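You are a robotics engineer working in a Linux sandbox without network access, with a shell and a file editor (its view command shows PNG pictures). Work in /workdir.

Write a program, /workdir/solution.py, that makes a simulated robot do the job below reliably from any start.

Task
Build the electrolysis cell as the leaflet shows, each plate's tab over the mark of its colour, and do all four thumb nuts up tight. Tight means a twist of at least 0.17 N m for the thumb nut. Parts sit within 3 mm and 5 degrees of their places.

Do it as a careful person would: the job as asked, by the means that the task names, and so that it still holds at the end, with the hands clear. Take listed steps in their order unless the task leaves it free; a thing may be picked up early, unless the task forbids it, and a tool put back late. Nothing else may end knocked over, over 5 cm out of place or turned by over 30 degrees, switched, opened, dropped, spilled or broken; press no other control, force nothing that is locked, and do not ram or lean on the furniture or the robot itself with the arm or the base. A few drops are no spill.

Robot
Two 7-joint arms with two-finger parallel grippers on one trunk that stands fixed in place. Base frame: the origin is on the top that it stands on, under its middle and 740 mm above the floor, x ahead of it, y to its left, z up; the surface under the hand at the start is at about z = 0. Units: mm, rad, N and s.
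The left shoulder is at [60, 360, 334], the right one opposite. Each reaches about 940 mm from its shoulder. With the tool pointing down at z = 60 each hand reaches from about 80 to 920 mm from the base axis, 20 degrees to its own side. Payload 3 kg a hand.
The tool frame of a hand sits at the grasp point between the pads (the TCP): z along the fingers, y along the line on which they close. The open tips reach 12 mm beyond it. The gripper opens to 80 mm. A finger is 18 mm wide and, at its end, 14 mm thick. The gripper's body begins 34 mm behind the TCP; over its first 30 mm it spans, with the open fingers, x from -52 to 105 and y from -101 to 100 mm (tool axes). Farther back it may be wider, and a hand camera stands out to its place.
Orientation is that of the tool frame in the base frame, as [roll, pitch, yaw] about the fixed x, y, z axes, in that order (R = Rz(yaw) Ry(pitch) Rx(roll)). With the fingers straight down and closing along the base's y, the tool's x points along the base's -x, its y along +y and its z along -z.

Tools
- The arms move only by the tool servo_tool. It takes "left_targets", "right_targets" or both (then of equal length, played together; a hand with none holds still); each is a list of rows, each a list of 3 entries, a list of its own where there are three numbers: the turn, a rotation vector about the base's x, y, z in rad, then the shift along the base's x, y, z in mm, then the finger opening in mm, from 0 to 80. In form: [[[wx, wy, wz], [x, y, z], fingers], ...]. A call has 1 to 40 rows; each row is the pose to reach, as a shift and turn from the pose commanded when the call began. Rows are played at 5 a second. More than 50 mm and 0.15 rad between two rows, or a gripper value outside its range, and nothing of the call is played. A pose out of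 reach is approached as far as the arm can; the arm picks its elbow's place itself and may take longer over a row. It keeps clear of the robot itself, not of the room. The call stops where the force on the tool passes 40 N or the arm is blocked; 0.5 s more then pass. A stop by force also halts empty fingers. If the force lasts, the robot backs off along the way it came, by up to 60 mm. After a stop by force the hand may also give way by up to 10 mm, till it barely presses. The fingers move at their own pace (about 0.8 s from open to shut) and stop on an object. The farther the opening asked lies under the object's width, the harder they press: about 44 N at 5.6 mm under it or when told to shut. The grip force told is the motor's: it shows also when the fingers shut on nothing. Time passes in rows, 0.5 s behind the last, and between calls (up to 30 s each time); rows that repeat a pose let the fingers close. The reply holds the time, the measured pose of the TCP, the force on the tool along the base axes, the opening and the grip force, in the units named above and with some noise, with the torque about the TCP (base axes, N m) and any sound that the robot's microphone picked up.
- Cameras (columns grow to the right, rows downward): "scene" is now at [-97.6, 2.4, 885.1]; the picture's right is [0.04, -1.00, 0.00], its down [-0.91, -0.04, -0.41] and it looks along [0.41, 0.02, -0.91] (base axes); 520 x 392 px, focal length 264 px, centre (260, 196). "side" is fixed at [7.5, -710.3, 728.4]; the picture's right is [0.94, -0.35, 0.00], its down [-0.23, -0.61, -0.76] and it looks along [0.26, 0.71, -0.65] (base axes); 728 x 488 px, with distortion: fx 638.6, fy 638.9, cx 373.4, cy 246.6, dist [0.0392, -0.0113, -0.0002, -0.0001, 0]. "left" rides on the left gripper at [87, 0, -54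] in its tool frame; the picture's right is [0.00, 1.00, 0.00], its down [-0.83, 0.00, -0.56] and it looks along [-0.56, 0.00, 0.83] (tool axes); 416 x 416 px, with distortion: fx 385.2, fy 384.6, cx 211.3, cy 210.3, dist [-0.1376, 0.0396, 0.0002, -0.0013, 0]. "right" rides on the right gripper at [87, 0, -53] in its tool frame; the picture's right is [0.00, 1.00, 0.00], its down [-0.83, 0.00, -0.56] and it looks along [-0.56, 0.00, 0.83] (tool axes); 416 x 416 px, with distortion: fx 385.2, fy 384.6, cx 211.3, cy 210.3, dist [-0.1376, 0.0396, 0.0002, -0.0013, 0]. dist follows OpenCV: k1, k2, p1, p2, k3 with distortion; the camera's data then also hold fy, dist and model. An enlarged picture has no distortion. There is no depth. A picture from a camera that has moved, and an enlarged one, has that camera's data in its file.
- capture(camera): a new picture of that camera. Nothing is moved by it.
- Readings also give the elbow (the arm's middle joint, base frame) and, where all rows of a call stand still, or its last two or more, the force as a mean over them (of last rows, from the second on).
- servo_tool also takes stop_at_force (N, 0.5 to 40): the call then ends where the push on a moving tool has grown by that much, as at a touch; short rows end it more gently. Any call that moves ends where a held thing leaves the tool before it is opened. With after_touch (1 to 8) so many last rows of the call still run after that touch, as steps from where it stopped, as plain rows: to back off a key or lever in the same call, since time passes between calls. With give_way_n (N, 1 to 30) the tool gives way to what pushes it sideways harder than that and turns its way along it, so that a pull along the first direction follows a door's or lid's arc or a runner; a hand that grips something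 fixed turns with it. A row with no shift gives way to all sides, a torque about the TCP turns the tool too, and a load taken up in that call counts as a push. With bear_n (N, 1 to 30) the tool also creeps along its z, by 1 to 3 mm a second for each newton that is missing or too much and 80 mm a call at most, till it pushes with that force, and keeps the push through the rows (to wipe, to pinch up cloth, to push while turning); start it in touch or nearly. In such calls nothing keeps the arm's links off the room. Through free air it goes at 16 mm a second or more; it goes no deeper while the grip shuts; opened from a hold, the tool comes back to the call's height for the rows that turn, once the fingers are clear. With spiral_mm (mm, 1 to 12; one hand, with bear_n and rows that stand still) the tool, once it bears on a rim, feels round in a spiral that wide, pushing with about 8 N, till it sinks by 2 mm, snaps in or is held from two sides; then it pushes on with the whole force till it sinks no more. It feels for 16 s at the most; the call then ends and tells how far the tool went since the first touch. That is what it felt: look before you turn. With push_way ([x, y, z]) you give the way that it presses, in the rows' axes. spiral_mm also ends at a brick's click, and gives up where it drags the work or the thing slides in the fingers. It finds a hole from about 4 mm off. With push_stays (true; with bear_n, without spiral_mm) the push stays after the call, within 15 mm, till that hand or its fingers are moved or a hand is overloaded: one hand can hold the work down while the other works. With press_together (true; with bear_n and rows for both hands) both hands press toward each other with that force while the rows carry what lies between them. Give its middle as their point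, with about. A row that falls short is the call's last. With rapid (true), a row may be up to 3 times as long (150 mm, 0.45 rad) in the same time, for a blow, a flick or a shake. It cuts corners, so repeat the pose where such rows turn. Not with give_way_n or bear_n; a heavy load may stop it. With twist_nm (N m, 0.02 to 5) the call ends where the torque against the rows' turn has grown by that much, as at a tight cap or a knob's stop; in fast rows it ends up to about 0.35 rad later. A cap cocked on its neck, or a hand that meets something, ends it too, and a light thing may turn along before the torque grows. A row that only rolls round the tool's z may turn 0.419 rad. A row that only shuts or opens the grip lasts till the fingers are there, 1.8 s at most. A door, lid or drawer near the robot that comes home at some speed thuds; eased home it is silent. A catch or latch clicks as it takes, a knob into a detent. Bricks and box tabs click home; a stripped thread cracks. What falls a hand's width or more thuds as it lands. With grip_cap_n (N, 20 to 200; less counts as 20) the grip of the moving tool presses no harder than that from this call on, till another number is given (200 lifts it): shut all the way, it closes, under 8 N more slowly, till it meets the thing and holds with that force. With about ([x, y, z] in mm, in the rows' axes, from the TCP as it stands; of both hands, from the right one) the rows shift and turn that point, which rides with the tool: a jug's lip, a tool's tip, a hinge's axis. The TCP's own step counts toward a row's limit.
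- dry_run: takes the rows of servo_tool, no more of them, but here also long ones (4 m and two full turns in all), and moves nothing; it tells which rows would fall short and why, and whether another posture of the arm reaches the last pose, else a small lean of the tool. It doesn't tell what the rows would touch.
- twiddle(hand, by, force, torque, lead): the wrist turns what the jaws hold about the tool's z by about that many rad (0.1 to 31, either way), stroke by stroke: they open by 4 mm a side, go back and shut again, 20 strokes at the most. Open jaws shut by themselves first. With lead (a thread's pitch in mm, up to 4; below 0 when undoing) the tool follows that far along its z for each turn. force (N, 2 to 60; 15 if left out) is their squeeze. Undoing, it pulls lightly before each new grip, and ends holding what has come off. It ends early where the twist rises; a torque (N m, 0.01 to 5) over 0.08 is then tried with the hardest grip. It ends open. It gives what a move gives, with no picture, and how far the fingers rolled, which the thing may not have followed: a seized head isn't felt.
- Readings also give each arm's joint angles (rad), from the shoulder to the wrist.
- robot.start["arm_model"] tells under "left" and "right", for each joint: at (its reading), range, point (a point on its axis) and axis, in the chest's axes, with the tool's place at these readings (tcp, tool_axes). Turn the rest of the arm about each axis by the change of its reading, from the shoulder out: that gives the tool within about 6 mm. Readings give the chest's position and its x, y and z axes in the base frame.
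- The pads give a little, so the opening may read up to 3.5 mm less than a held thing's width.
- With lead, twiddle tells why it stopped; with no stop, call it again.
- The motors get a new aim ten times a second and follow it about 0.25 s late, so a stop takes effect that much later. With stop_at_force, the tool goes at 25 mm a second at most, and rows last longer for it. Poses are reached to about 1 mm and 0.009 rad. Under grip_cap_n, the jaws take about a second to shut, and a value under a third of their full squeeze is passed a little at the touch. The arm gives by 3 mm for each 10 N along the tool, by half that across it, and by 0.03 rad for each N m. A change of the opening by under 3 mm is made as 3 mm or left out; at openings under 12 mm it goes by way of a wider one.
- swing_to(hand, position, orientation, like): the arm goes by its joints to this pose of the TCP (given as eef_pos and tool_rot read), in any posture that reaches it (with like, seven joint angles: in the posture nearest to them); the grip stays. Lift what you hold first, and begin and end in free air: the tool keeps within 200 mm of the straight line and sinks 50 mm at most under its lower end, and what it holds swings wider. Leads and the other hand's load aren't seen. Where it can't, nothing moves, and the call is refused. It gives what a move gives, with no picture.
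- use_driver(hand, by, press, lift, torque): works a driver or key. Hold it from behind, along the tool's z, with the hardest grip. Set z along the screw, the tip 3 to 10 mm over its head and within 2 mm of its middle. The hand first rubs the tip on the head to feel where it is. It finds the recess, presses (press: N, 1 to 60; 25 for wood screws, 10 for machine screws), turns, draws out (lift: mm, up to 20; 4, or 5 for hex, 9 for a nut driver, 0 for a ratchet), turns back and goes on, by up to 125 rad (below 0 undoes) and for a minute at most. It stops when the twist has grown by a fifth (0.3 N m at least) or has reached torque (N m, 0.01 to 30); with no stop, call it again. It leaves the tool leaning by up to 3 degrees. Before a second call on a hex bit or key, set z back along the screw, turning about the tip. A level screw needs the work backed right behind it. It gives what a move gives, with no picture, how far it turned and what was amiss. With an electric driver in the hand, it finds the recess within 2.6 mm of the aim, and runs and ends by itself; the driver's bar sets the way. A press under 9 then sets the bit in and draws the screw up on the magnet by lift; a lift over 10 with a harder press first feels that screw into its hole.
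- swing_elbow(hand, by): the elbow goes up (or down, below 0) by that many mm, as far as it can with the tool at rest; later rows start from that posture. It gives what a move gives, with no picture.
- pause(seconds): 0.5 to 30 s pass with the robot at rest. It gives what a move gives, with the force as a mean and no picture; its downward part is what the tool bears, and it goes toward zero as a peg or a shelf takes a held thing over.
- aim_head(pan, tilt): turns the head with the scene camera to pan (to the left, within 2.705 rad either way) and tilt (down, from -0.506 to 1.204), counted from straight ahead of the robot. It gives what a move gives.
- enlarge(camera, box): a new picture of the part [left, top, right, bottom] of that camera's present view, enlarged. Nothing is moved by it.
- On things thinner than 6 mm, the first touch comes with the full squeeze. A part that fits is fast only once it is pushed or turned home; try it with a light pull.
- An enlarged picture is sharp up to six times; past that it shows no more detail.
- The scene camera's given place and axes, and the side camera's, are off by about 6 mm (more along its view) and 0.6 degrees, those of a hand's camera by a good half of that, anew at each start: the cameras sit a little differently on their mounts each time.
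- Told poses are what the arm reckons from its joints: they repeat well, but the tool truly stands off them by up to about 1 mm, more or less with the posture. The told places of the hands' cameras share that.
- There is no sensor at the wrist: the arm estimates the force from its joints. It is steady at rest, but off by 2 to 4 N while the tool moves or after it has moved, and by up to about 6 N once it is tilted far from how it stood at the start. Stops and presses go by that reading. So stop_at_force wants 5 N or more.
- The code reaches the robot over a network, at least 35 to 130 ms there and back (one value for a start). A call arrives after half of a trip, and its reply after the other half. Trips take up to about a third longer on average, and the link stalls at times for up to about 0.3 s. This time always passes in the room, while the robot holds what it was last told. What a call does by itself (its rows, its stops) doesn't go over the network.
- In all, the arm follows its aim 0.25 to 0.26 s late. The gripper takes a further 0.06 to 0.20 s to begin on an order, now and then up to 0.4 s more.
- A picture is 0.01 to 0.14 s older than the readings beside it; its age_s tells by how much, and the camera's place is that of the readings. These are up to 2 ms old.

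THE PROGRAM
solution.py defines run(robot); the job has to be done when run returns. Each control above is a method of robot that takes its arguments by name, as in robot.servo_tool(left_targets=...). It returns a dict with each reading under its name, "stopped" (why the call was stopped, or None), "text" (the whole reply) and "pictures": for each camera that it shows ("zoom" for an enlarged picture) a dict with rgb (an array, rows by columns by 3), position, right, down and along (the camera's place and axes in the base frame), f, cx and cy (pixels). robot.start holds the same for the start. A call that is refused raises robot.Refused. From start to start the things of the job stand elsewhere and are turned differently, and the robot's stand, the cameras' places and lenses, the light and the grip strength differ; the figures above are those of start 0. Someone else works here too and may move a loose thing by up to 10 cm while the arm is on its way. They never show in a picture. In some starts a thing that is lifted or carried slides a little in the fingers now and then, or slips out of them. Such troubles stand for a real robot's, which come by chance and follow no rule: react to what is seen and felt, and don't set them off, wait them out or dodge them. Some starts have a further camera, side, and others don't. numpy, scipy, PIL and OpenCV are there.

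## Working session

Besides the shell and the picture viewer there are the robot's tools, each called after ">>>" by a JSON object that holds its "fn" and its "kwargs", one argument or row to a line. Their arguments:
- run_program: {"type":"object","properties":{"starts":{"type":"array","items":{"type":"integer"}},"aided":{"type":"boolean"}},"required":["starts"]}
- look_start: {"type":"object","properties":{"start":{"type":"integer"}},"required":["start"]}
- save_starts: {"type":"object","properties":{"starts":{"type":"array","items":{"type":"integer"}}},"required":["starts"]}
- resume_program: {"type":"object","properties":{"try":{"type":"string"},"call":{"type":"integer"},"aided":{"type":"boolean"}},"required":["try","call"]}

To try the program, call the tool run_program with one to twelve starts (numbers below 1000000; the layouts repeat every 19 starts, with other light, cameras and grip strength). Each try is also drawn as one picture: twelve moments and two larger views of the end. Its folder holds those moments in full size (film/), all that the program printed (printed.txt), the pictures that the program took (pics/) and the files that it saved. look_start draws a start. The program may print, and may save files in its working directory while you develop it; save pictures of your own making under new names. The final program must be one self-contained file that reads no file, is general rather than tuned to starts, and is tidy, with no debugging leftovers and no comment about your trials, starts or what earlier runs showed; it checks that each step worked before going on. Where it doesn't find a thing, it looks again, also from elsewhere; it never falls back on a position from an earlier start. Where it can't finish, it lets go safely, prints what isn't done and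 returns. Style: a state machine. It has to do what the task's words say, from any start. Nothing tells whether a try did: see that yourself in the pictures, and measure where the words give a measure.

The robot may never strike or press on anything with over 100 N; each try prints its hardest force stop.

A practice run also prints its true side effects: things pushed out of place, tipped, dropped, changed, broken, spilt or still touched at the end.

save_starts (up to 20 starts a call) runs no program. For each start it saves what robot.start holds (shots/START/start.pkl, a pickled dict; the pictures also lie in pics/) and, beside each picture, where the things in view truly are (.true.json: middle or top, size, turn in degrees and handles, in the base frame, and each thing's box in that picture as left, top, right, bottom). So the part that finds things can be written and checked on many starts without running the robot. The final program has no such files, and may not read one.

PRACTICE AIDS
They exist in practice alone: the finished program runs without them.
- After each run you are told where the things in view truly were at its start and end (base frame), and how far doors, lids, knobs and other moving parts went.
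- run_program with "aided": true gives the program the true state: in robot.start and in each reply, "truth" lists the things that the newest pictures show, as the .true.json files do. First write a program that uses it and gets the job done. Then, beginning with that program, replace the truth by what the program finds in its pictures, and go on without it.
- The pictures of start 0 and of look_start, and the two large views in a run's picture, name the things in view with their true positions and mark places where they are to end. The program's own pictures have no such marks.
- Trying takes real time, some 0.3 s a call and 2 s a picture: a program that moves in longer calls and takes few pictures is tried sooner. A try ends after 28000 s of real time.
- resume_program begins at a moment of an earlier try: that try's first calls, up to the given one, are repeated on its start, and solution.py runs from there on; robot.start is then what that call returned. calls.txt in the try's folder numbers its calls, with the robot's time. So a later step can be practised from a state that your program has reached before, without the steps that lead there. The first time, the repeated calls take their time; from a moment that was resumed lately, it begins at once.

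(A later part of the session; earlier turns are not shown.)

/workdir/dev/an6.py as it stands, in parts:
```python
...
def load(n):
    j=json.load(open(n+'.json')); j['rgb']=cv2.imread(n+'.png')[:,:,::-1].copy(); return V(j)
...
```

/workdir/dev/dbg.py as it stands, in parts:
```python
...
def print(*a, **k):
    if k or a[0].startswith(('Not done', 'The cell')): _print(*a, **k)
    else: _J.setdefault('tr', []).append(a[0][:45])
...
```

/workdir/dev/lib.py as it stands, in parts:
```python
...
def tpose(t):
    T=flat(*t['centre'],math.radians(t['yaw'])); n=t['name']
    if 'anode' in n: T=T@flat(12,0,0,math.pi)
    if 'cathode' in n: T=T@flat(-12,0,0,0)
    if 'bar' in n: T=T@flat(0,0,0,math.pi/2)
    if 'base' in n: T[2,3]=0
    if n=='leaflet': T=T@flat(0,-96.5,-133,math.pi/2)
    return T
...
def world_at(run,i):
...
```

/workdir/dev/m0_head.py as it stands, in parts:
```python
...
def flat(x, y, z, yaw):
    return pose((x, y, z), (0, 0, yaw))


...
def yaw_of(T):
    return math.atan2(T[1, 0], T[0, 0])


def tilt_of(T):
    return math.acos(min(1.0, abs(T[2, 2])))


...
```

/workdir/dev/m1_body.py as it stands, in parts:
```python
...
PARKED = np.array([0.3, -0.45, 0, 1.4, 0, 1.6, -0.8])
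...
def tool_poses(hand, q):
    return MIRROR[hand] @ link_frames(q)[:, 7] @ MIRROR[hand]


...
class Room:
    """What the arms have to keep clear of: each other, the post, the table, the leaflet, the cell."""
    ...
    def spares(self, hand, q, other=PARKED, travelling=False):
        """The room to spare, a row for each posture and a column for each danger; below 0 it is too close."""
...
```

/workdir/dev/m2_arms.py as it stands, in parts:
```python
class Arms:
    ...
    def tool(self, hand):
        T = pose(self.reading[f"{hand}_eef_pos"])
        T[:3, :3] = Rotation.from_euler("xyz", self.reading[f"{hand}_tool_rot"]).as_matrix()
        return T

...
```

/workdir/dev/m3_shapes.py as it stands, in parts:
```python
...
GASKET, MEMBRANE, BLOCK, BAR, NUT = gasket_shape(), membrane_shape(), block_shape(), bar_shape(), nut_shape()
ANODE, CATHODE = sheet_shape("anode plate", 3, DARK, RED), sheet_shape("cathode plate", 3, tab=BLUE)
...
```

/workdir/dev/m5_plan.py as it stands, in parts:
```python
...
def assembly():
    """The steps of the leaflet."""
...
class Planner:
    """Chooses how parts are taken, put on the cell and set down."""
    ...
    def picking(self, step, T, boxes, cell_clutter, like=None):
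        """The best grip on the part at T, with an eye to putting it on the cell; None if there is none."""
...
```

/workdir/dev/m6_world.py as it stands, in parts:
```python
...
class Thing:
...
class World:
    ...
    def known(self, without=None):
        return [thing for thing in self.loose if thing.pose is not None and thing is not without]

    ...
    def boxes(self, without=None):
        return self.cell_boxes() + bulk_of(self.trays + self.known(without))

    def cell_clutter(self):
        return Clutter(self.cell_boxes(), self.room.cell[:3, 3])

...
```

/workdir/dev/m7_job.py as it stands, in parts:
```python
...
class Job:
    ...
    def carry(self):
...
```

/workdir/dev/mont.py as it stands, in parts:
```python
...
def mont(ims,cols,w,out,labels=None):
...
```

```bash
cd /workdir/dev; cat > an16.py <<'E'
from lib import *
d,room,W,part,step=world_at('033_start66',21)
step=assembly()[2]
part=[t for t in W.known() if t.shape is MEMBRANE][0]
pl=Planner(room,lambda h:PARKED)
W.built.append(Thing(ANODE,assembly()[1].seats[0]))
r=pl.picking(step,part.pose,W.boxes(part),W.cell_clutter())
print(r.hand,r.tool[:3,3],math.degrees(yaw_of(r.tool)),r.high)
route=room.route('left',PARKED,r.high,PARKED)
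print(route)
a=PARKED
true=Room(); true.cell=room.cell; true.leaflet=flat(606,138,133,math.radians(-88))@flat(0,-96.5,-133,math.pi/2)
print(true.leaflet[:3,3])
for b in route:
    q=np.linspace(a,b,25); T=tool_poses('left',q)
    sp=room.spares('left',q,PARKED,True); st=true.spares('left',q,PARKED,True)
    for t,s,u in zip(T,sp,st): print(t[:3,3].round(), round(math.degrees(yaw_of(t))), round(math.degrees(tilt_of(t))), s.round(), u[-1].round())
    a=b
E
python3 an16.py
```

```text
left [439.25 458.97  19.11] 92.20823166747608 [ 1.54  0.29 -1.64  2.78 -0.16  0.36 -1.48]
[array([ 1.76,  0.31, -1.72,  2.57, -0.07,  0.65, -1.44]), array([ 1.54,  0.29, -1.64,  2.78, -0.16,  0.36, -1.48])]
[509.56 134.63   0.  ]
[432. 245. 822.] 112 34 [187. 336. 226. 420. 415. 431. 485. 525. 534. 546. 559. 604. 649. 674. 700. 740. 765. 794. 794. 799. 879. 846. 803. 847. 737. 762. 774. 805. 815. 784. 793. 763. 773. 743. 753. 724. 735. 729. 763.
 799. 708. 742. 779. 689. 724. 762. 660. 686. 677. 665. 653. 641. 639. 623. 582. 561. 552. 513. 424. 432. 409. 360. 338. 308. 268. 317. 318. 279. 230. 238. 257. 264. 283. 291. 309. 317. 336. 343.
 302. 258. 215. 318. 274. 231. 334. 291. 247.] 237.0
[464. 252. 794.] 112 32 [185. 346. 236. 423. 418. 433. 488. 528. 536. 547. 561. 604. 648. 670. 694. 730. 752. 776. 777. 781. 861. 828. 786. 830. 720. 745. 757. 788. 798. 766. 776. 745. 755. 725. 736. 706. 717. 711. 745.
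 782. 690. 725. 763. 672. 708. 746. 656. 676. 664. 652. 640. 628. 621. 600. 556. 533. 521. 480. 386. 394. 372. 320. 299. 272. 230. 284. 283. 245. 195. 202. 222. 229. 249. 256. 276. 283. 304. 310.
 272. 227. 182. 288. 244. 199. 305. 260. 215.] 205.0
[493. 257. 762.] 112 29 [183. 356. 245. 426. 421. 435. 490. 530. 538. 549. 562. 604. 646. 664. 685. 718. 736. 757. 758. 762. 842. 809. 766. 812. 703. 727. 737. 770. 779. 748. 757. 726. 736. 706. 716. 686. 697. 690. 726.
 763. 671. 706. 744. 653. 690. 729. 651. 665. 651. 639. 627. 616. 603. 577. 530. 505. 491. 447. 351. 359. 337. 281. 262. 237. 195. 253. 252. 214. 162. 168. 190. 196. 218. 224. 246. 252. 273. 280.
 245. 199. 153. 261. 215. 169. 278. 232. 186.] 175.0
[519. 260. 729.] 111 27 [181. 358. 253. 429. 424. 437. 491. 531. 539. 549. 562. 603. 642. 656. 673. 703. 719. 736. 737. 742. 821. 788. 746. 792. 684. 707. 716. 750. 760. 728. 737. 706. 716. 685. 695. 665. 676. 669. 704.
 742. 649. 686. 725. 633. 670. 710. 646. 654. 637. 626. 615. 604. 585. 554. 506. 478. 462. 417. 318. 325. 304. 245. 228. 205. 162. 224. 222. 184. 131. 137. 160. 166. 189. 194. 217. 223. 246. 252.
 220. 173. 126. 237. 189. 142. 253. 206. 159.] 148.0
[542. 262. 693.] 111 24 [179. 359. 260. 431. 426. 438. 492. 532. 539. 550. 562. 600. 636. 647. 660. 687. 700. 714. 715. 720. 799. 766. 724. 770. 664. 686. 694. 729. 739. 706. 716. 684. 694. 663. 673. 642. 653. 645. 682.
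 721. 627. 665. 704. 612. 650. 691. 641. 643. 624. 614. 603. 592. 568. 532. 482. 453. 435. 388. 287. 295. 274. 212. 196. 176. 132. 199. 196. 158. 104. 109. 133. 138. 162. 168. 192. 197. 221. 226.
 198. 150. 102. 215. 166. 118. 231. 183. 134.] 124.0
[562. 263. 656.] 111 22 [176. 361. 266. 433. 428. 438. 492. 532. 539. 549. 561. 597. 629. 635. 645. 669. 680. 691. 692. 697. 776. 743. 701. 748. 644. 665. 671. 707. 717. 684. 693. 661. 671. 639. 650. 619. 629. 621. 659.
 698. 604. 642. 683. 590. 629. 670. 636. 633. 612. 601. 591. 580. 552. 511. 460. 429. 410. 362. 260. 267. 247. 182. 168. 150. 106. 176. 172. 135.  80.  84. 110. 114. 140. 144. 170. 174. 199. 204.
 180. 131.  81. 196. 147.  97. 212. 163. 114.] 103.0
[579. 264. 617.] 110 19 [174. 365. 271. 435. 430. 439. 492. 531. 538. 548. 560. 592. 621. 622. 629. 651. 659. 667. 668. 673. 752. 719. 677. 725. 622. 643. 647. 685. 694. 661. 670. 638. 647. 615. 626. 594. 605. 596. 634.
 675. 580. 619. 661. 567. 607. 649. 631. 623. 599. 589. 579. 569. 536. 492. 439. 408. 387. 338. 235. 242. 223. 155. 143. 127.  83. 156. 152. 115.  59.  63.  89.  94. 120. 124. 150. 155. 181. 185.
 165. 114.  64. 181. 130.  80. 197. 146.  96.] 85.0
[593. 264. 579.] 109 17 [171. 371. 275. 436. 431. 438. 491. 530. 537. 546. 558. 587. 611. 609. 613. 632. 637. 642. 643. 649. 728. 695. 653. 702. 601. 620. 622. 662. 671. 637. 647. 614. 623. 591. 601. 569. 579. 570. 609.
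 651. 555. 595. 638. 544. 585. 628. 627. 613. 587. 578. 568. 559. 521. 473. 421. 388. 367. 318. 214. 221. 203. 132. 122. 108.  63. 140. 135.  99.  42.  45.  73.  76. 104. 107. 135. 138. 166. 169.
 153. 102.  51. 168. 117.  66. 184. 133.  82.] 71.0
[603. 264. 540.] 109 14 [168. 379. 278. 438. 433. 438. 490. 528. 535. 544. 556. 581. 601. 595. 596. 612. 615. 617. 617. 624. 703. 670. 628. 678. 580. 597. 597. 638. 647. 613. 623. 589. 599. 566. 576. 543. 554. 544. 584.
 627. 530. 572. 615. 521. 563. 607. 622. 603. 576. 567. 558. 549. 508. 456. 403. 370. 349. 300. 197. 203. 186. 113. 104.  93.  48. 127. 121.  87.  28.  31.  60.  63.  91.  94. 123. 125. 154. 157.
 144.  92.  41. 159. 108.  56. 175. 123.  71.] 60.0
[610. 265. 502.] 108 12 [164. 389. 280. 439. 420. 437. 489. 525. 532. 542. 553. 575. 590. 581. 579. 592. 592. 591. 591. 599. 677. 645. 603. 654. 558. 575. 572. 615. 624. 589. 599. 565. 574. 541. 551. 518. 528. 517. 559.
 603. 505. 548. 593. 498. 541. 586. 618. 595. 565. 557. 548. 540. 495. 440. 388. 355. 333. 284. 182. 189. 172.  97.  89.  81.  36. 117. 111.  77.  18.  20.  50.  52.  82.  84. 113. 116. 145. 148.
 139.  86.  34. 154. 101.  49. 168. 116.  63.] 53.0
[614. 267. 464.] 107 9 [161. 398. 282. 440. 385. 436. 487. 522. 529. 539. 550. 568. 578. 567. 561. 571. 569. 565. 564. 574. 652. 619. 578. 630. 537. 552. 547. 592. 600. 566. 575. 540. 550. 516. 526. 492. 502. 491. 534.
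 579. 481. 525. 570. 475. 519. 566. 613. 587. 556. 548. 540. 532. 484. 427. 375. 342. 321. 272. 171. 177. 161.  84.  79.  72.  27. 110. 104.  71.  11.  13.  43.  45.  75.  77. 108. 110. 140. 142.
 137.  84.  31. 151.  98.  45. 165. 112.  59.] 48.0
[615. 269. 428.] 106 7 [157. 405. 282. 441. 352. 434. 484. 518. 526. 535. 547. 561. 567. 553. 544. 551. 546. 539. 538. 549. 627. 594. 553. 607. 517. 530. 522. 569. 578. 542. 551. 516. 526. 491. 501. 467. 477. 465. 509.
 556. 457. 502. 549. 454. 499. 546. 608. 579. 547. 540. 532. 525. 474. 415. 364. 332. 310. 263. 164. 169. 154.  76.  71.  66.  21. 106.  99.  68.   7.   9.  40.  41.  72.  74. 105. 106. 137. 139.
 137.  84.  30. 150.  97.  43. 164. 110.  57.] 46.0
[614. 273. 394.] 105 5 [153. 414. 281. 441. 321. 433. 481. 514. 522. 532. 544. 553. 555. 539. 527. 530. 523. 513. 512. 524. 602. 570. 529. 584. 498. 509. 498. 547. 555. 520. 528. 493. 502. 467. 477. 443. 453. 440. 486.
 533. 434. 480. 528. 433. 479. 527. 603. 573. 539. 532. 525. 518. 465. 404. 355. 323. 303. 256. 159. 164. 150.  70.  67.  63.  18. 104.  98.  68.   6.   7.  39.  40.  72.  73. 104. 105. 137. 138.
 140.  86.  32. 153.  99.  45. 165. 111.  57.] 47.0
[610. 278. 362.] 104 3 [149. 423. 279. 442. 291. 430. 478. 510. 518. 529. 541. 546. 544. 525. 510. 510. 501. 488. 486. 500. 577. 546. 506. 561. 481. 489. 475. 526. 534. 498. 506. 471. 480. 445. 454. 419. 429. 416. 463.
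 511. 412. 460. 508. 414. 461. 510. 599. 567. 533. 526. 519. 513. 458. 396. 347. 317. 297. 252. 157. 162. 148.  67.  65.  63.  18. 105.  98.  70.   8.   8.  41.  41.  73.  74. 106. 107. 139. 140.
 135.  91.  37. 143. 100.  48. 150. 107.  60.] 49.0
[604. 285. 332.] 103 2 [145. 430. 276. 431. 262. 428. 474. 505. 514. 525. 538. 539. 533. 511. 493. 490. 479. 463. 461. 477. 554. 522. 483. 540. 464. 471. 453. 506. 513. 477. 485. 450. 458. 423. 432. 397. 406. 393. 441.
 491. 392. 440. 490. 397. 445. 494. 596. 563. 527. 521. 515. 509. 452. 389. 342. 312. 294. 250. 157. 163. 149.  67.  66.  65.  21. 108. 101.  74.  11.  12.  44.  45.  77.  78. 111. 111. 144. 144.
 123.  79.  36. 130.  87.  43. 138.  94.  51.] 44.0
[597. 292. 305.] 102 3 [141. 437. 272. 403. 234. 426. 471. 501. 510. 521. 535. 532. 522. 498. 478. 471. 457. 439. 437. 454. 531. 500. 462. 520. 449. 454. 432. 487. 494. 458. 465. 430. 438. 402. 411. 376. 385. 372. 421.
 472. 374. 423. 473. 382. 430. 480. 593. 559. 523. 517. 511. 506. 447. 384. 338. 310. 293. 250. 160. 165. 152.  69.  69.  70.  25. 108. 106.  80.  17.  17.  50.  50.  83.  83. 117. 117. 143. 150.
 113.  69.  25. 121.  77.  32. 129.  85.  40.] 33.0
[589. 301. 280.] 101 5 [136. 445. 267. 379. 209. 423. 467. 496. 506. 518. 533. 526. 512. 486. 462. 453. 437. 417. 413. 433. 509. 479. 442. 501. 436. 438. 412. 469. 476. 440. 447. 411. 419. 384. 392. 357. 366. 352. 402.
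 454. 357. 407. 458. 368. 417. 467. 592. 557. 519. 514. 509. 504. 444. 380. 336. 310. 293. 252. 165. 170. 157.  74.  74.  76.  31. 100. 107.  81.  24.  24.  54.  57.  81.  89. 108. 116. 135. 143.
 105.  61.  16. 114.  69.  24. 122.  77.  33.] 25.0
[579. 311. 259.] 100 7 [132. 448. 261. 356. 186. 420. 463. 491. 502. 515. 530. 520. 502. 474. 448. 435. 417. 395. 391. 413. 489. 459. 423. 483. 425. 424. 394. 453. 459. 423. 430. 394. 402. 367. 374. 340. 348. 334. 385.
 438. 343. 393. 444. 358. 406. 456. 591. 555. 517. 513. 508. 503. 443. 378. 336. 311. 296. 256. 171. 176. 164.  80.  81.  84.  39.  95. 101.  75.  20.  28.  48.  56.  75.  83. 102. 110. 130. 138.
 100.  55.  10. 109.  64.  19. 117.  72.  27.] 20.0
[569. 322. 241.] 98 9 [127. 441. 255. 337. 165. 417. 459. 487. 498. 512. 528. 514. 493. 464. 435. 419. 399. 375. 370. 395. 470. 441. 406. 467. 415. 412. 378. 438. 444. 408. 415. 379. 386. 351. 359. 324. 332. 319. 370.
 423. 331. 381. 432. 349. 397. 446. 591. 555. 516. 512. 508. 503. 442. 378. 338. 313. 300. 261. 179. 184. 172.  88.  89.  92.  48.  92.  97.  71.  16.  24.  44.  52.  72.  79.  99. 107. 127. 134.
  98.  52.   7. 106.  61.  16. 115.  70.  24.] 17.0
[558. 334. 225.] 97 11 [122. 435. 248. 320. 148. 414. 455. 482. 494. 509. 525. 509. 485. 454. 422. 404. 381. 356. 351. 378. 452. 424. 390. 452. 407. 401. 363. 425. 430. 395. 401. 366. 373. 338. 345. 311. 318. 306. 357.
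 410. 321. 371. 422. 343. 390. 439. 591. 555. 517. 513. 509. 505. 443. 379. 340. 317. 305. 268. 189. 193. 182.  97.  99.  97.  53.  91.  96.  70.  15.  23.  43.  50.  70.  78.  98. 106. 126. 133.
  97.  51.   6. 106.  60.  15. 115.  69.  24.] 17.0
[547. 346. 213.] 96 13 [117. 429. 240. 305. 134. 411. 452. 478. 491. 506. 523. 504. 477. 445. 411. 390. 365. 339. 333. 363. 436. 408. 376. 438. 401. 393. 350. 413. 418. 383. 389. 355. 361. 327. 333. 300. 307. 295. 346.
 399. 314. 363. 413. 339. 384. 432. 593. 557. 518. 515. 511. 508. 446. 382. 345. 323. 311. 276. 199. 203. 192. 108. 110.  98.  54.  92.  97.  71.  16.  23.  43.  51.  71.  79.  99. 106. 127. 134.
  98.  52.   7. 107.  61.  16. 116.  70.  32.] 29.0
[536. 358. 203.] 95 15 [111. 423. 232. 291. 123. 407. 448. 475. 488. 504. 522. 500. 470. 436. 400. 377. 351. 323. 317. 349. 421. 395. 364. 426. 397. 386. 339. 403. 407. 373. 378. 345. 350. 317. 323. 291. 297. 286. 337.
 389. 309. 357. 406. 337. 381. 428. 595. 560. 521. 518. 515. 512. 450. 386. 350. 329. 319. 285. 205. 206. 204. 120. 121. 100.  56.  95. 100.  73.  18.  26.  46.  54.  74.  81. 102. 109. 129. 137.
 101.  55.   9. 110.  64.  19. 119.  73.  44.] 40.0
[525. 371. 196.] 94 17 [106. 417. 223. 280. 115. 404. 444. 471. 485. 501. 520. 496. 464. 429. 391. 365. 338. 310. 302. 337. 408. 382. 353. 415. 394. 380. 330. 394. 398. 365. 369. 337. 342. 310. 315. 284. 290. 280. 330.
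 381. 306. 352. 401. 336. 379. 424. 599. 564. 525. 523. 520. 517. 455. 391. 357. 337. 327. 294. 208. 209. 210. 132. 133. 105.  61. 100. 105.  78.  23.  31.  51.  58.  78.  86. 106. 114. 134. 141.
 105.  60.  14. 114.  69.  23. 124.  78.  56.] 52.0
[514. 383. 192.] 93 19 [100. 412. 214. 271. 109. 401. 441. 468. 482. 499. 519. 493. 459. 423. 383. 355. 326. 297. 289. 327. 396. 371. 344. 406. 392. 376. 322. 386. 390. 358. 362. 330. 334. 304. 309. 279. 284. 276. 324.
 374. 305. 349. 396. 337. 378. 422. 603. 568. 530. 528. 526. 524. 461. 398. 364. 345. 337. 305. 213. 213. 216. 145. 141. 111.  67. 106. 111.  84.  29.  37.  57.  64.  84.  92. 112. 120. 140. 147.
 111.  65.  20. 120.  75.  29. 130.  84.  68.] 64.0
[503. 395. 189.] 92 20 [ 95. 405. 205. 264. 106. 398. 438. 465. 480. 498. 518. 491. 454. 418. 377. 346. 316. 286. 277. 318. 385. 362. 336. 397. 391. 373. 316. 379. 383. 352. 355. 325. 329. 300. 304. 276. 280. 273. 320.
 369. 305. 347. 393. 340. 378. 421. 607. 574. 536. 535. 533. 532. 469. 406. 373. 355. 347. 309. 219. 219. 224. 159. 149. 119.  75. 113. 119.  91.  37.  45.  64.  72.  92. 100. 119. 127. 147. 155.
 117.  72.  27. 127.  82.  36. 136.  91.  79.] 75.0
[503. 395. 189.] 92 20 [ 95. 405. 205. 264. 106. 398. 438. 465. 480. 498. 518. 491. 454. 418. 377. 346. 316. 286. 277. 318. 385. 362. 336. 397. 391. 373. 316. 379. 383. 352. 355. 325. 329. 300. 304. 276. 280. 273. 320.
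 369. 305. 347. 393. 340. 378. 421. 607. 574. 536. 535. 533. 532. 469. 406. 373. 355. 347. 309. 219. 219. 224. 159. 149. 119.  75. 113. 119.  91.  37.  45.  64.  72.  92. 100. 119. 127. 147. 155.
 117.  72.  27. 127.  82.  36. 136.  91.  79.] 75.0
[501. 399. 186.] 92 20 [ 94. 406. 206. 261. 104. 398. 438. 465. 480. 498. 518. 490. 453. 417. 375. 344. 313. 284. 274. 316. 383. 360. 334. 396. 391. 373. 314. 378. 381. 350. 354. 324. 328. 299. 303. 275. 279. 273. 319.
 368. 305. 347. 392. 340. 378. 420. 607. 573. 535. 534. 532. 531. 468. 405. 373. 355. 348. 309. 219. 219. 224. 161. 149. 119.  75. 113. 119.  91.  37.  45.  64.  72.  92. 100. 119. 127. 147. 154.
 117.  72.  27. 127.  82.  37. 136.  91.  82.] 79.0
[499. 402. 184.] 92 20 [ 92. 407. 207. 258. 101. 398. 438. 465. 480. 498. 518. 490. 452. 416. 374. 342. 311. 281. 272. 314. 380. 357. 332. 394. 390. 372. 313. 377. 380. 349. 352. 323. 326. 298. 301. 274. 278. 273. 318.
 367. 305. 346. 392. 340. 378. 420. 606. 572. 534. 533. 532. 531. 468. 405. 373. 356. 348. 308. 219. 219. 224. 163. 149. 119.  75. 114. 119.  91.  37.  45.  64.  72.  92. 100. 119. 127. 147. 154.
 117.  72.  27. 127.  82.  41. 136.  91.  86.] 82.0
[496. 405. 181.] 92 20 [ 91. 407. 208. 255.  98. 398. 438. 465. 480. 498. 518. 490. 451. 414. 372. 340. 309. 279. 269. 312. 378. 355. 331. 392. 390. 371. 312. 375. 378. 348. 351. 322. 325. 297. 300. 274. 277. 272. 318.
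 366. 305. 346. 391. 341. 378. 420. 606. 571. 532. 532. 531. 530. 467. 404. 373. 356. 349. 308. 219. 219. 224. 166. 149. 119.  75. 114. 119.  91.  37.  45.  64.  72.  92. 100. 119. 127. 147. 155.
 117.  72.  27. 127.  82.  44. 137.  91.  89.] 85.0
[494. 408. 178.] 92 20 [ 90. 408. 208. 252.  95. 398. 438. 465. 480. 498. 518. 489. 450. 413. 371. 338. 306. 276. 266. 310. 376. 353. 329. 390. 390. 370. 310. 374. 377. 347. 350. 321. 324. 296. 299. 273. 276. 272. 317.
 365. 305. 346. 390. 341. 378. 420. 605. 570. 531. 531. 530. 530. 466. 404. 373. 357. 350. 307. 219. 219. 224. 168. 150. 119.  75. 114. 119.  91.  37.  45.  65.  72.  92. 100. 119. 127. 147. 155.
 117.  72.  27. 127.  82.  47. 137.  93.  92.] 88.0
[492. 411. 176.] 92 20 [ 89. 409. 209. 249.  93. 398. 438. 465. 480. 498. 518. 489. 449. 412. 369. 336. 304. 274. 264. 308. 373. 351. 327. 389. 389. 369. 309. 373. 376. 346. 348. 320. 323. 295. 298. 272. 275. 272. 317.
 364. 305. 346. 390. 341. 378. 419. 604. 569. 530. 530. 529. 529. 466. 403. 373. 357. 351. 307. 219. 219. 224. 170. 150. 119.  76. 114. 119.  91.  37.  45.  65.  72.  92. 100. 120. 127. 147. 155.
 118.  72.  27. 127.  82.  51. 137.  97.  96.] 92.0
[489. 414. 173.] 92 20 [ 88. 410. 210. 247.  90. 398. 438. 465. 480. 498. 518. 488. 449. 411. 368. 335. 302. 272. 261. 306. 371. 349. 325. 387. 389. 369. 308. 372. 374. 344. 347. 318. 321. 294. 297. 271. 274. 271. 316.
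 363. 305. 345. 389. 342. 378. 419. 604. 568. 529. 529. 528. 528. 465. 403. 373. 358. 352. 307. 219. 219. 224. 173. 150. 119.  76. 114. 120.  92.  37.  45.  65.  73.  92. 100. 120. 128. 147. 155.
 118.  73.  27. 128.  82.  54. 137. 100.  99.] 95.0
[487. 417. 170.] 92 20 [ 87. 410. 211. 244.  87. 398. 438. 465. 480. 498. 518. 488. 448. 410. 366. 333. 300. 269. 259. 304. 368. 347. 324. 385. 388. 368. 306. 370. 373. 343. 346. 317. 320. 293. 296. 270. 274. 271. 315.
 363. 305. 345. 389. 342. 378. 419. 603. 567. 528. 528. 528. 528. 465. 402. 374. 358. 353. 306. 219. 219. 224. 173. 150. 120.  76. 115. 120.  92.  38.  46.  65.  73.  93. 100. 120. 128. 148. 155.
 118.  73.  28. 128.  83.  57. 138. 104. 102.] 98.0
[485. 420. 168.] 92 20 [ 86. 410. 212. 241.  85. 398. 438. 465. 480. 498. 518. 488. 447. 409. 365. 331. 298. 267. 256. 302. 366. 345. 322. 383. 388. 367. 305. 369. 371. 342. 344. 316. 319. 292. 295. 270. 273. 271. 315.
 362. 305. 345. 388. 342. 378. 418. 603. 566. 526. 527. 527. 527. 464. 402. 374. 359. 354. 306. 219. 219. 225. 174. 151. 120.  77. 115. 120.  92.  38.  46.  66.  73.  93. 101. 121. 128. 148. 156.
 118.  73.  28. 128.  83.  60. 138. 107. 105.] 101.0
[482. 423. 165.] 92 20 [ 85. 411. 212. 238.  82. 398. 438. 465. 480. 498. 518. 487. 446. 408. 364. 329. 295. 265. 254. 300. 364. 342. 320. 382. 387. 366. 304. 368. 370. 341. 343. 315. 318. 291. 294. 269. 272. 271. 314.
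 361. 305. 344. 387. 343. 378. 418. 602. 565. 525. 526. 526. 527. 464. 402. 374. 359. 354. 306. 220. 219. 225. 174. 151. 120.  77. 116. 121.  93.  39.  46.  66.  74.  93. 101. 121. 129. 148. 156.
 119.  74.  28. 129.  83.  63. 138. 110. 108.] 104.0
[479. 426. 163.] 92 20 [ 84. 411. 213. 236.  80. 398. 438. 465. 480. 498. 518. 487. 445. 407. 362. 327. 293. 262. 251. 298. 361. 340. 318. 380. 387. 365. 303. 366. 368. 340. 342. 314. 316. 290. 293. 268. 271. 270. 313.
 360. 305. 344. 387. 343. 378. 417. 601. 564. 524. 525. 525. 526. 463. 401. 374. 360. 354. 306. 220. 220. 226. 175. 151. 121.  77. 116. 121.  93.  39.  47.  66.  74.  94. 102. 121. 129. 149. 157.
 119.  74.  29. 129.  84.  66. 139. 114. 111.] 107.0
[477. 429. 160.] 92 20 [ 82. 412. 214. 233.  77. 398. 438. 465. 480. 498. 518. 486. 444. 406. 361. 326. 291. 260. 249. 296. 359. 338. 317. 378. 387. 365. 301. 365. 367. 338. 340. 313. 315. 289. 292. 267. 270. 270. 313.
 359. 305. 343. 386. 343. 378. 417. 601. 564. 523. 524. 524. 526. 463. 401. 374. 361. 353. 306. 220. 220. 226. 175. 152. 121.  78. 117. 122.  94.  40.  47.  67.  75.  94. 102. 122. 130. 149. 157.
 120.  75.  29. 130.  84.  69. 139. 117. 114.] 110.0
[474. 431. 158.] 92 20 [ 81. 412. 215. 231.  75. 398. 438. 465. 481. 498. 518. 486. 443. 405. 360. 324. 289. 258. 247. 294. 357. 336. 315. 376. 386. 364. 300. 363. 365. 337. 339. 312. 314. 288. 291. 267. 269. 270. 312.
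 358. 305. 343. 385. 343. 378. 417. 600. 563. 522. 523. 524. 525. 462. 401. 375. 362. 353. 306. 221. 221. 227. 176. 152. 122.  78. 117. 122.  94.  40.  48.  68.  75.  95. 103. 122. 130. 150. 158.
 120.  75.  30. 130.  85.  71. 142. 120. 116.] 112.0
[472. 434. 155.] 92 20 [ 80. 413. 216. 228.  72. 398. 438. 465. 481. 498. 519. 486. 443. 404. 358. 322. 287. 256. 244. 292. 354. 334. 313. 374. 386. 363. 299. 362. 364. 336. 338. 311. 313. 287. 290. 266. 268. 270. 311.
 357. 305. 343. 385. 344. 378. 416. 600. 562. 520. 522. 523. 525. 462. 400. 375. 362. 353. 306. 222. 221. 227. 176. 153. 123.  79. 118. 123.  95.  41.  48.  68.  76.  96. 103. 123. 131. 151. 158.
 121.  76.  30. 131.  86.  74. 146. 124. 119.] 115.0
[469. 437. 153.] 92 20 [ 79. 413. 217. 226.  70. 398. 438. 465. 481. 499. 519. 485. 442. 403. 357. 320. 285. 254. 242. 291. 352. 332. 312. 373. 385. 362. 298. 361. 362. 334. 336. 310. 312. 287. 289. 265. 268. 269. 311.
 356. 305. 342. 384. 344. 377. 416. 599. 561. 519. 521. 522. 524. 461. 400. 375. 363. 353. 306. 222. 222. 228. 177. 154. 123.  80. 118. 123.  95.  41.  49.  69.  77.  96. 104. 124. 132. 151. 159.
 122.  76.  32. 131.  86.  77. 150. 127. 122.] 118.0
[466. 439. 150.] 92 20 [ 78. 414. 218. 223.  67. 398. 438. 465. 481. 499. 519. 485. 441. 402. 356. 319. 283. 252. 240. 289. 350. 330. 310. 371. 385. 361. 296. 359. 361. 333. 335. 309. 310. 286. 288. 265. 267. 269. 310.
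 355. 305. 342. 383. 344. 377. 415. 598. 560. 518. 520. 522. 523. 461. 400. 376. 364. 353. 306. 223. 222. 229. 178. 154. 124.  80. 121. 124.  96.  42.  50.  70.  77.  97. 105. 124. 132. 152. 160.
 122.  77.  34. 132.  87.  79. 153. 130. 124.] 120.0
[463. 442. 148.] 92 20 [ 77. 414. 218. 221.  65. 398. 439. 465. 481. 499. 519. 484. 440. 401. 355. 317. 281. 249. 237. 287. 348. 328. 308. 369. 384. 360. 295. 358. 359. 332. 333. 307. 309. 285. 286. 264. 266. 269. 309.
 354. 305. 342. 382. 344. 377. 415. 598. 559. 517. 519. 521. 523. 460. 400. 376. 365. 353. 307. 223. 223. 229. 178. 155. 125.  81. 124. 125.  97.  43.  51.  70.  78.  98. 106. 125. 133. 153. 160.
 123.  78.  37. 133.  91.  82. 157. 133. 127.] 123.0
[460. 444. 145.] 92 20 [ 76. 414. 219. 218.  62. 398. 439. 465. 481. 499. 519. 484. 439. 400. 353. 316. 280. 247. 235. 285. 345. 326. 306. 367. 384. 360. 294. 356. 358. 331. 332. 306. 308. 284. 285. 263. 265. 269. 309.
 353. 305. 341. 382. 345. 377. 414. 597. 558. 516. 518. 520. 522. 460. 400. 376. 366. 353. 307. 224. 224. 230. 179. 156. 126.  82. 128. 126.  98.  44.  51.  71.  79.  99. 106. 126. 134. 154. 161.
 124.  79.  39. 134.  94.  85. 161. 136. 130.] 125.0
[457. 446. 143.] 92 20 [ 74. 414. 220. 216.  60. 398. 439. 465. 481. 499. 519. 484. 439. 399. 352. 314. 278. 245. 233. 284. 343. 324. 305. 365. 383. 359. 292. 355. 356. 329. 331. 305. 307. 283. 284. 263. 264. 268. 308.
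 352. 305. 341. 381. 345. 377. 413. 597. 557. 515. 517. 519. 522. 460. 399. 377. 367. 353. 307. 225. 225. 231. 180. 157. 126.  83. 131. 127.  99.  45.  52.  72.  80.  99. 107. 127. 135. 154. 162.
 125.  80.  42. 135.  97.  87. 164. 140. 132.] 128.0
[454. 449. 141.] 92 20 [ 73. 415. 221. 214.  58. 398. 439. 465. 481. 499. 519. 483. 438. 398. 351. 312. 276. 243. 231. 282. 341. 322. 303. 364. 382. 358. 291. 353. 355. 328. 329. 304. 305. 282. 283. 262. 264. 268. 307.
 351. 305. 340. 380. 345. 376. 413. 596. 556. 513. 516. 519. 521. 459. 399. 377. 368. 353. 308. 226. 226. 232. 181. 158. 127.  84. 134. 127. 100.  45.  53.  73.  81. 100. 108. 128. 136. 155. 163.
 126.  81.  44. 135. 101.  89. 168. 143. 134.] 130.0
[452. 451. 138.] 92 20 [ 72. 415. 222. 211.  55. 398. 439. 465. 481. 499. 519. 483. 437. 397. 350. 311. 274. 241. 229. 280. 339. 320. 302. 362. 382. 357. 290. 352. 353. 327. 328. 303. 304. 281. 282. 262. 263. 268. 306.
 349. 305. 340. 379. 345. 376. 412. 595. 555. 512. 515. 518. 521. 459. 399. 378. 369. 353. 308. 227. 226. 233. 182. 159. 128.  85. 137. 128. 101.  46.  54.  74.  82. 101. 109. 129. 137. 156. 164.
 127.  82.  47. 136. 104.  92. 171. 146. 137.] 132.0
[449. 453. 136.] 92 20 [ 71. 415. 223. 209.  53. 398. 439. 465. 481. 499. 519. 483. 436. 397. 349. 309. 272. 240. 227. 279. 336. 318. 300. 360. 381. 356. 289. 350. 351. 325. 326. 302. 303. 280. 281. 261. 262. 268. 306.
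 348. 305. 339. 378. 345. 376. 412. 595. 555. 511. 514. 517. 520. 459. 399. 378. 370. 353. 308. 228. 227. 234. 183. 160. 129.  86. 140. 129. 102.  47.  55.  75.  83. 102. 110. 130. 138. 157. 165.
 128.  83.  49. 140. 107.  94. 175. 149. 139.] 135.0
[445. 455. 134.] 92 20 [ 70. 415. 224. 207.  51. 399. 439. 466. 481. 499. 519. 482. 436. 396. 347. 308. 271. 238. 225. 277. 334. 316. 298. 358. 381. 355. 287. 349. 350. 324. 325. 301. 302. 279. 280. 260. 261. 267. 305.
 347. 305. 339. 377. 346. 376. 411. 594. 554. 510. 514. 517. 520. 458. 399. 379. 371. 353. 309. 229. 228. 235. 184. 161. 130.  87. 143. 130. 103.  48.  56.  76.  84. 103. 111. 131. 139. 158. 166.
 129.  84.  51. 144. 111.  96. 178. 152. 141.] 137.0
[442. 457. 131.] 92 20 [ 69. 415. 225. 205.  49. 399. 439. 466. 481. 499. 520. 482. 435. 395. 346. 306. 269. 236. 223. 276. 332. 314. 297. 356. 380. 354. 286. 347. 348. 323. 324. 300. 301. 279. 279. 260. 261. 267. 304.
 346. 305. 338. 376. 346. 375. 410. 594. 553. 509. 513. 516. 520. 458. 399. 380. 372. 353. 310. 230. 230. 236. 185. 162. 132.  88. 146. 132. 104.  50.  57.  77.  85. 105. 112. 132. 140. 160. 167.
 130.  85.  53. 147. 114.  98. 182. 155. 143.] 139.0
[439. 459. 129.] 92 20 [ 67. 415. 226. 203.  46. 399. 439. 466. 481. 499. 520. 482. 434. 394. 345. 305. 267. 234. 221. 274. 330. 312. 295. 354. 380. 354. 285. 346. 347. 321. 322. 299. 299. 278. 278. 259. 260. 267. 303.
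 345. 305. 338. 376. 346. 375. 409. 593. 552. 508. 512. 515. 519. 458. 399. 380. 373. 354. 310. 231. 231. 237. 187. 163. 133.  89. 149. 133. 105.  51.  58.  78.  86. 106. 113. 133. 141. 161. 168.
 131.  86.  56. 151. 117. 101. 185. 158. 146.] 141.0
```

```bash
cd /workdir/dev; grep -n -i -B2 -A16 "def leaflet\|^LEAFLET =" m3_shapes.py | head -70; ls ../shots | head -30; ls ../shots/9/ ../shots/9/pics; cat ../start0/pics/000_side.json
```

```text
293-
294-
295:def leaflet_shape():
296-    """The leaning board: its frame lies on the middle of its foot, with x toward the wall."""
297-    shape = Shape("leaflet", turns=1, fixture=True)
298-    side, slope = LEAFLET_WIDTH / 2, math.atan2(LEAFLET_HEIGHT, LEAFLET_DEPTH)
299-    shape.post((0, 5 - side, 2), (0, side - 5, 2), 0, 30)
300-    for y in (-side, side):
301-        shape.post((4, y, 7), (LEAFLET_DEPTH - 4, y, LEAFLET_HEIGHT - 3), 0, 20)
302-    board = box((0, math.hypot(LEAFLET_DEPTH, LEAFLET_HEIGHT)), (-side, side), (-2, 2))
303-    shape.boxes = [board.at(pose(turn=(0, -slope, 0)))]
304-    return shape
305-
306-
307-GASKET, MEMBRANE, BLOCK, BAR, NUT = gasket_shape(), membrane_shape(), block_shape(), bar_shape(), nut_shape()
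308-ANODE, CATHODE = sheet_shape("anode plate", 3, DARK, RED), sheet_shape("cathode plate", 3, tab=BLUE)
309-CELL, SHEET_TRAY, BAR_TRAY, LEAFLET = cell_shape(), sheet_tray_shape(), bar_tray_shape(), leaflet_shape()
0
1
10
11
12
13
14
15
16
17
18
2
3
4
5
6
7
8
9
../shots/9/:
pics
start.pkl

../shots/9/pics:
000_left.json
000_left.png
000_left.true.json
000_right.json
000_right.png
000_right.true.json
000_scene.json
000_scene.png
000_scene.true.json
000_side.json
000_side.png
000_side.true.json
{"position": [7.5, -710.3, 728.4], "right": [0.9382, -0.3461, 0.0], "down": [-0.225, -0.61, -0.7598], "along": [0.263, 0.7128, -0.6501], "f": 638.6, "cx": 373.4, "cy": 246.6, "fy": 638.9, "dist": [0.0392, -0.0113, -0.0002, -0.0001, 0], "model": "radial", "age_s": 0.051}
```

```bash
cd /workdir/dev; cat > an17.py <<'E'
from lib import *
import json
ims=[]
for s in (9,0,8):
    p=f'/workdir/shots/{s}/pics/000_side'
    try: c=json.load(open(p+'.json'))
    except: continue
    tr=json.load(open(p+'.true.json')); tr=tr if isinstance(tr,list) else tr.get('things',tr)
    t=[t for t in tr if t['name']=='leaflet'][0]; print(t)
    T=tpose(t); im=cv2.imread(p+'.png'); k=2; im=cv2.resize(im,None,fx=k,fy=k,interpolation=cv2.INTER_CUBIC)
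    R=np.array([c['right'],c['down'],c['along']])
    def pr(P):
        u,_=cv2.projectPoints(np.float64(P),cv2.Rodrigues(R)[0],-R@np.array(c['position']),np.array([[c['f'],0,c['cx']],[0,c['fy'],c['cy']],[0,0,1]]),np.array(c['dist'],float)); return (u[:,0]*k).astype(int)
    P=carry(T,[(0,-210,0),(0,210,0),(193,210,265),(193,-210,265)])
    cv2.polylines(im,[pr(P)],True,(0,255,0),1)
    P=carry(T,[(0,-210,0),(193,-210,0),(193,-210,265)])
    cv2.polylines(im,[pr(P)],False,(255,0,0),1)
    ims.append(im[0:600,600:1456])
cv2.imwrite('/workdir/v/a.png',cv2.hconcat(ims[:2]))
E
python3 an17.py
```

```text
{'name': 'leaflet', 'centre': [606.0, 138.0, 133.0], 'size': [420.0, 193.0, 265.0], 'yaw': -88.0, 'tilt': 0, 'foot_top_z': [0.0, 265.0], 'box': [55, 7, 286, 308]}
{'name': 'leaflet', 'centre': [634.0, -1.0, 133.0], 'size': [420.0, 193.0, 265.0], 'yaw': -89.0, 'tilt': 0, 'foot_top_z': [0.0, 265.0], 'box': [462, 92, 692, 333]}
{'name': 'leaflet', 'centre': [625.0, 76.0, 133.0], 'size': [420.0, 193.0, 265.0], 'yaw': -91.0, 'tilt': 0, 'foot_top_z': [0.0, 265.0], 'box': [535, 181, 642, 325]}
```

View /workdir/v/a.png

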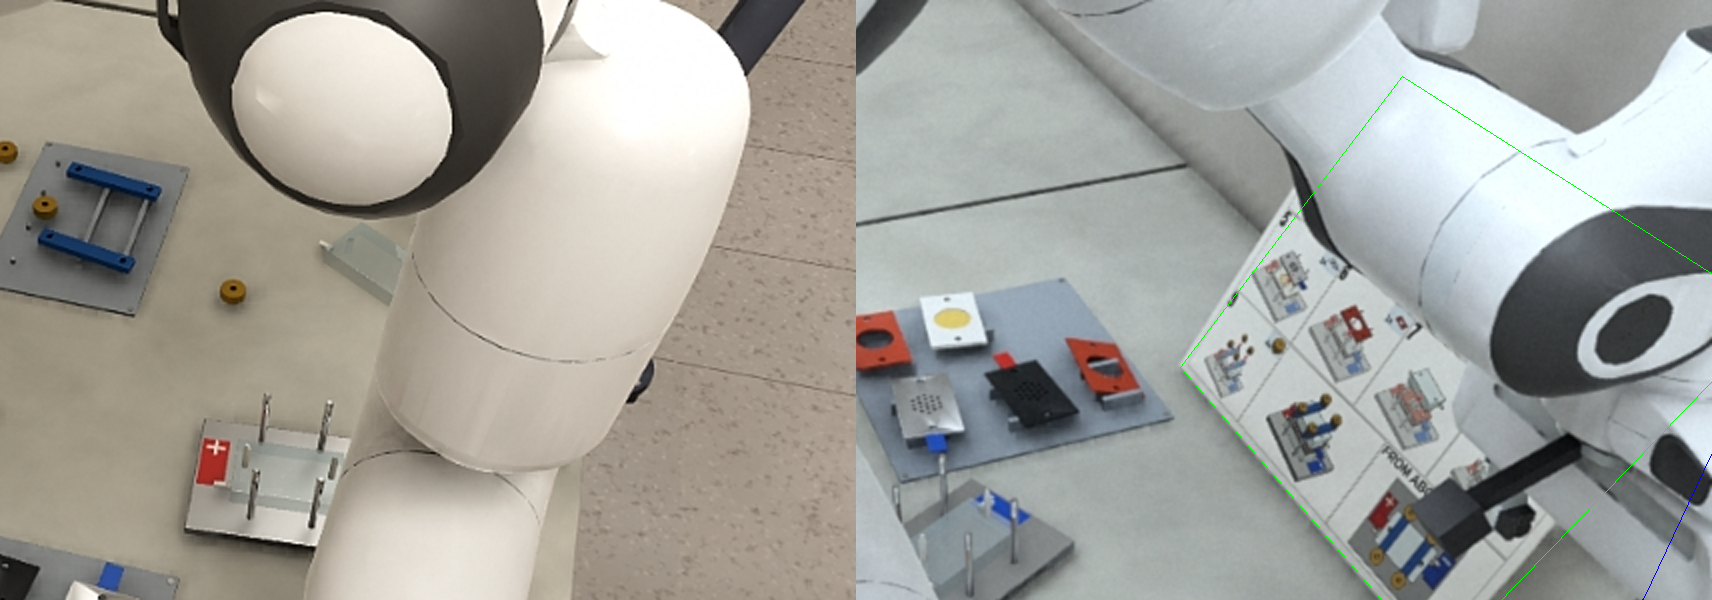

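```bash
cd /workdir/dev; cat > an17.py <<'E'
from lib import *
import json
ims=[];lab=[]
for s in range(19):
    p=f'/workdir/shots/{s}/pics/000_side'
    try: c=json.load(open(p+'.json'))
    except: continue
    tr=json.load(open(p+'.true.json')); tr=tr if isinstance(tr,list) else tr.get('things',tr)
    t=[t for t in tr if t['name']=='leaflet']
    if not t: continue
    t=t[0]
    T=tpose(t); im=cv2.imread(p+'.png'); k=2; im=cv2.resize(im,None,fx=k,fy=k,interpolation=cv2.INTER_CUBIC)
    R=np.array([c['right'],c['down'],c['along']])
    def pr(P):
        u,_=cv2.projectPoints(np.float64(P),cv2.Rodrigues(R)[0],-R@np.array(c['position']),np.array([[c['f'],0,c['cx']],[0,c['fy'],c['cy']],[0,0,1]]),np.array(c['dist'],float)); return (u[:,0]*k).astype(int)
    for D,col in ((193,(0,255,0)),(153,(0,0,255))):
        P=carry(T,[(0,-210,0),(0,210,0),(D,210,265),(D,-210,265)])
        cv2.polylines(im,[pr(P)],True,col,1)
    u=pr(carry(T,[(0,-210,0),(0,210,0),(193,210,265),(193,-210,265),(193,-210,0),(193,210,0)]))
    m=(u.min(0)+u.max(0))//2; im=cv2.copyMakeBorder(im,400,400,400,400,0)
    ims.append(im[m[1]+400-360:m[1]+400+360,m[0]+400-360:m[0]+400+360]); lab.append(str(s))
print(lab)
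mont(ims[:8],4,400,'/workdir/v/a.png',lab)
E
python3 an17.py
```

```text
['0', '1', '2', '3', '4', '5', '6', '7', '8', '9', '10', '11', '12', '13', '14', '15', '16', '17', '18']
```

View /workdir/v/a.png

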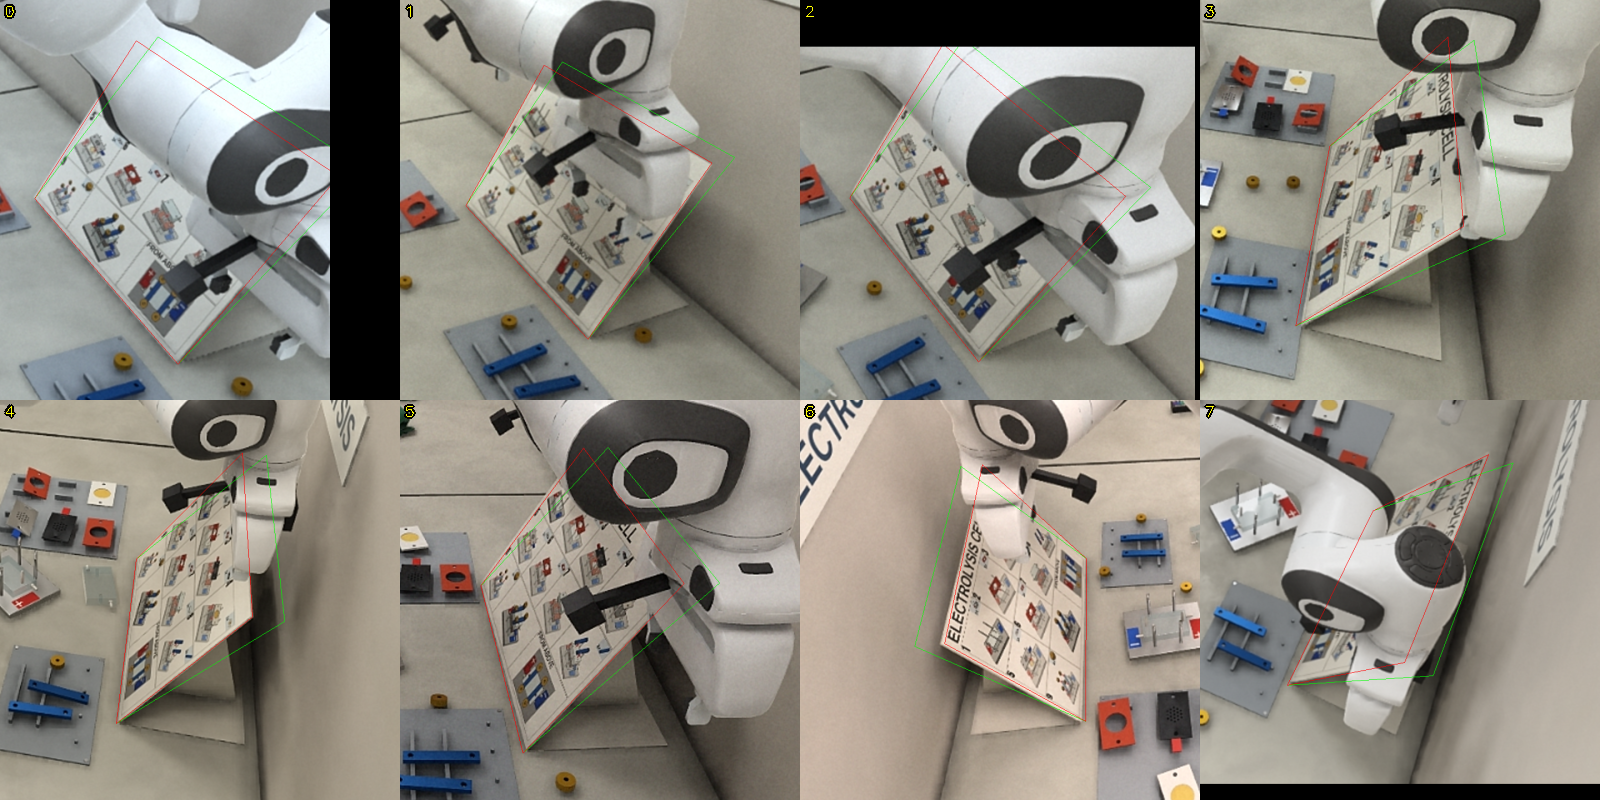

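```bash
cd /workdir/dev; grep -n "LEAFLET_" m*.py; ls -t | head -50 | tr '\n' ' '; echo; grep -ln "dragging" *.py | tr '\n' ' '
```

```text
m1_body.py:136:LEAFLET_DEPTH, LEAFLET_WIDTH, LEAFLET_HEIGHT = 193.0, 420.0, 265.0
m1_body.py:151:        half = np.array([LEAFLET_DEPTH, LEAFLET_WIDTH, LEAFLET_HEIGHT]) / 2
m1_body.py:155:        return np.minimum(stand, self.leaflet[0, 3] + LEAFLET_DEPTH + 25 - points[..., 0])
m3_shapes.py:298:    side, slope = LEAFLET_WIDTH / 2, math.atan2(LEAFLET_HEIGHT, LEAFLET_DEPTH)
m3_shapes.py:301:        shape.post((4, y, 7), (LEAFLET_DEPTH - 4, y, LEAFLET_HEIGHT - 3), 0, 20)
m3_shapes.py:302:    board = box((0, math.hypot(LEAFLET_DEPTH, LEAFLET_HEIGHT)), (-side, side), (-2, 2))
m6_world.py:34:            top = LEAFLET_HEIGHT if xs[0] > 0 and sum(ys) == 0 else 0
an17.py an16.py m7_job.py e15.py e14.py dbg.py t29.py m6_world.py e13.py m5_plan.py t28.py an15.py t27.py an14.py t26.py m4_sight.py t25.py nutest.py t24.py nl.py nuts.pkl mk_nuts.py t23.py t22.py m0_head.py m2_arms.py m1_body.py an13.py stops.pkl an12.py e12.py an11.py ends.py lib.py an10.py t21.py m3_shapes.py an9.py t20.py t19.py x3.py an8.py t9.py sm.py t18.py t17.py x2.py t15.py t16.py t14.py 
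m5_plan.py m7_job.py t18.py t20.py t9.py 
```

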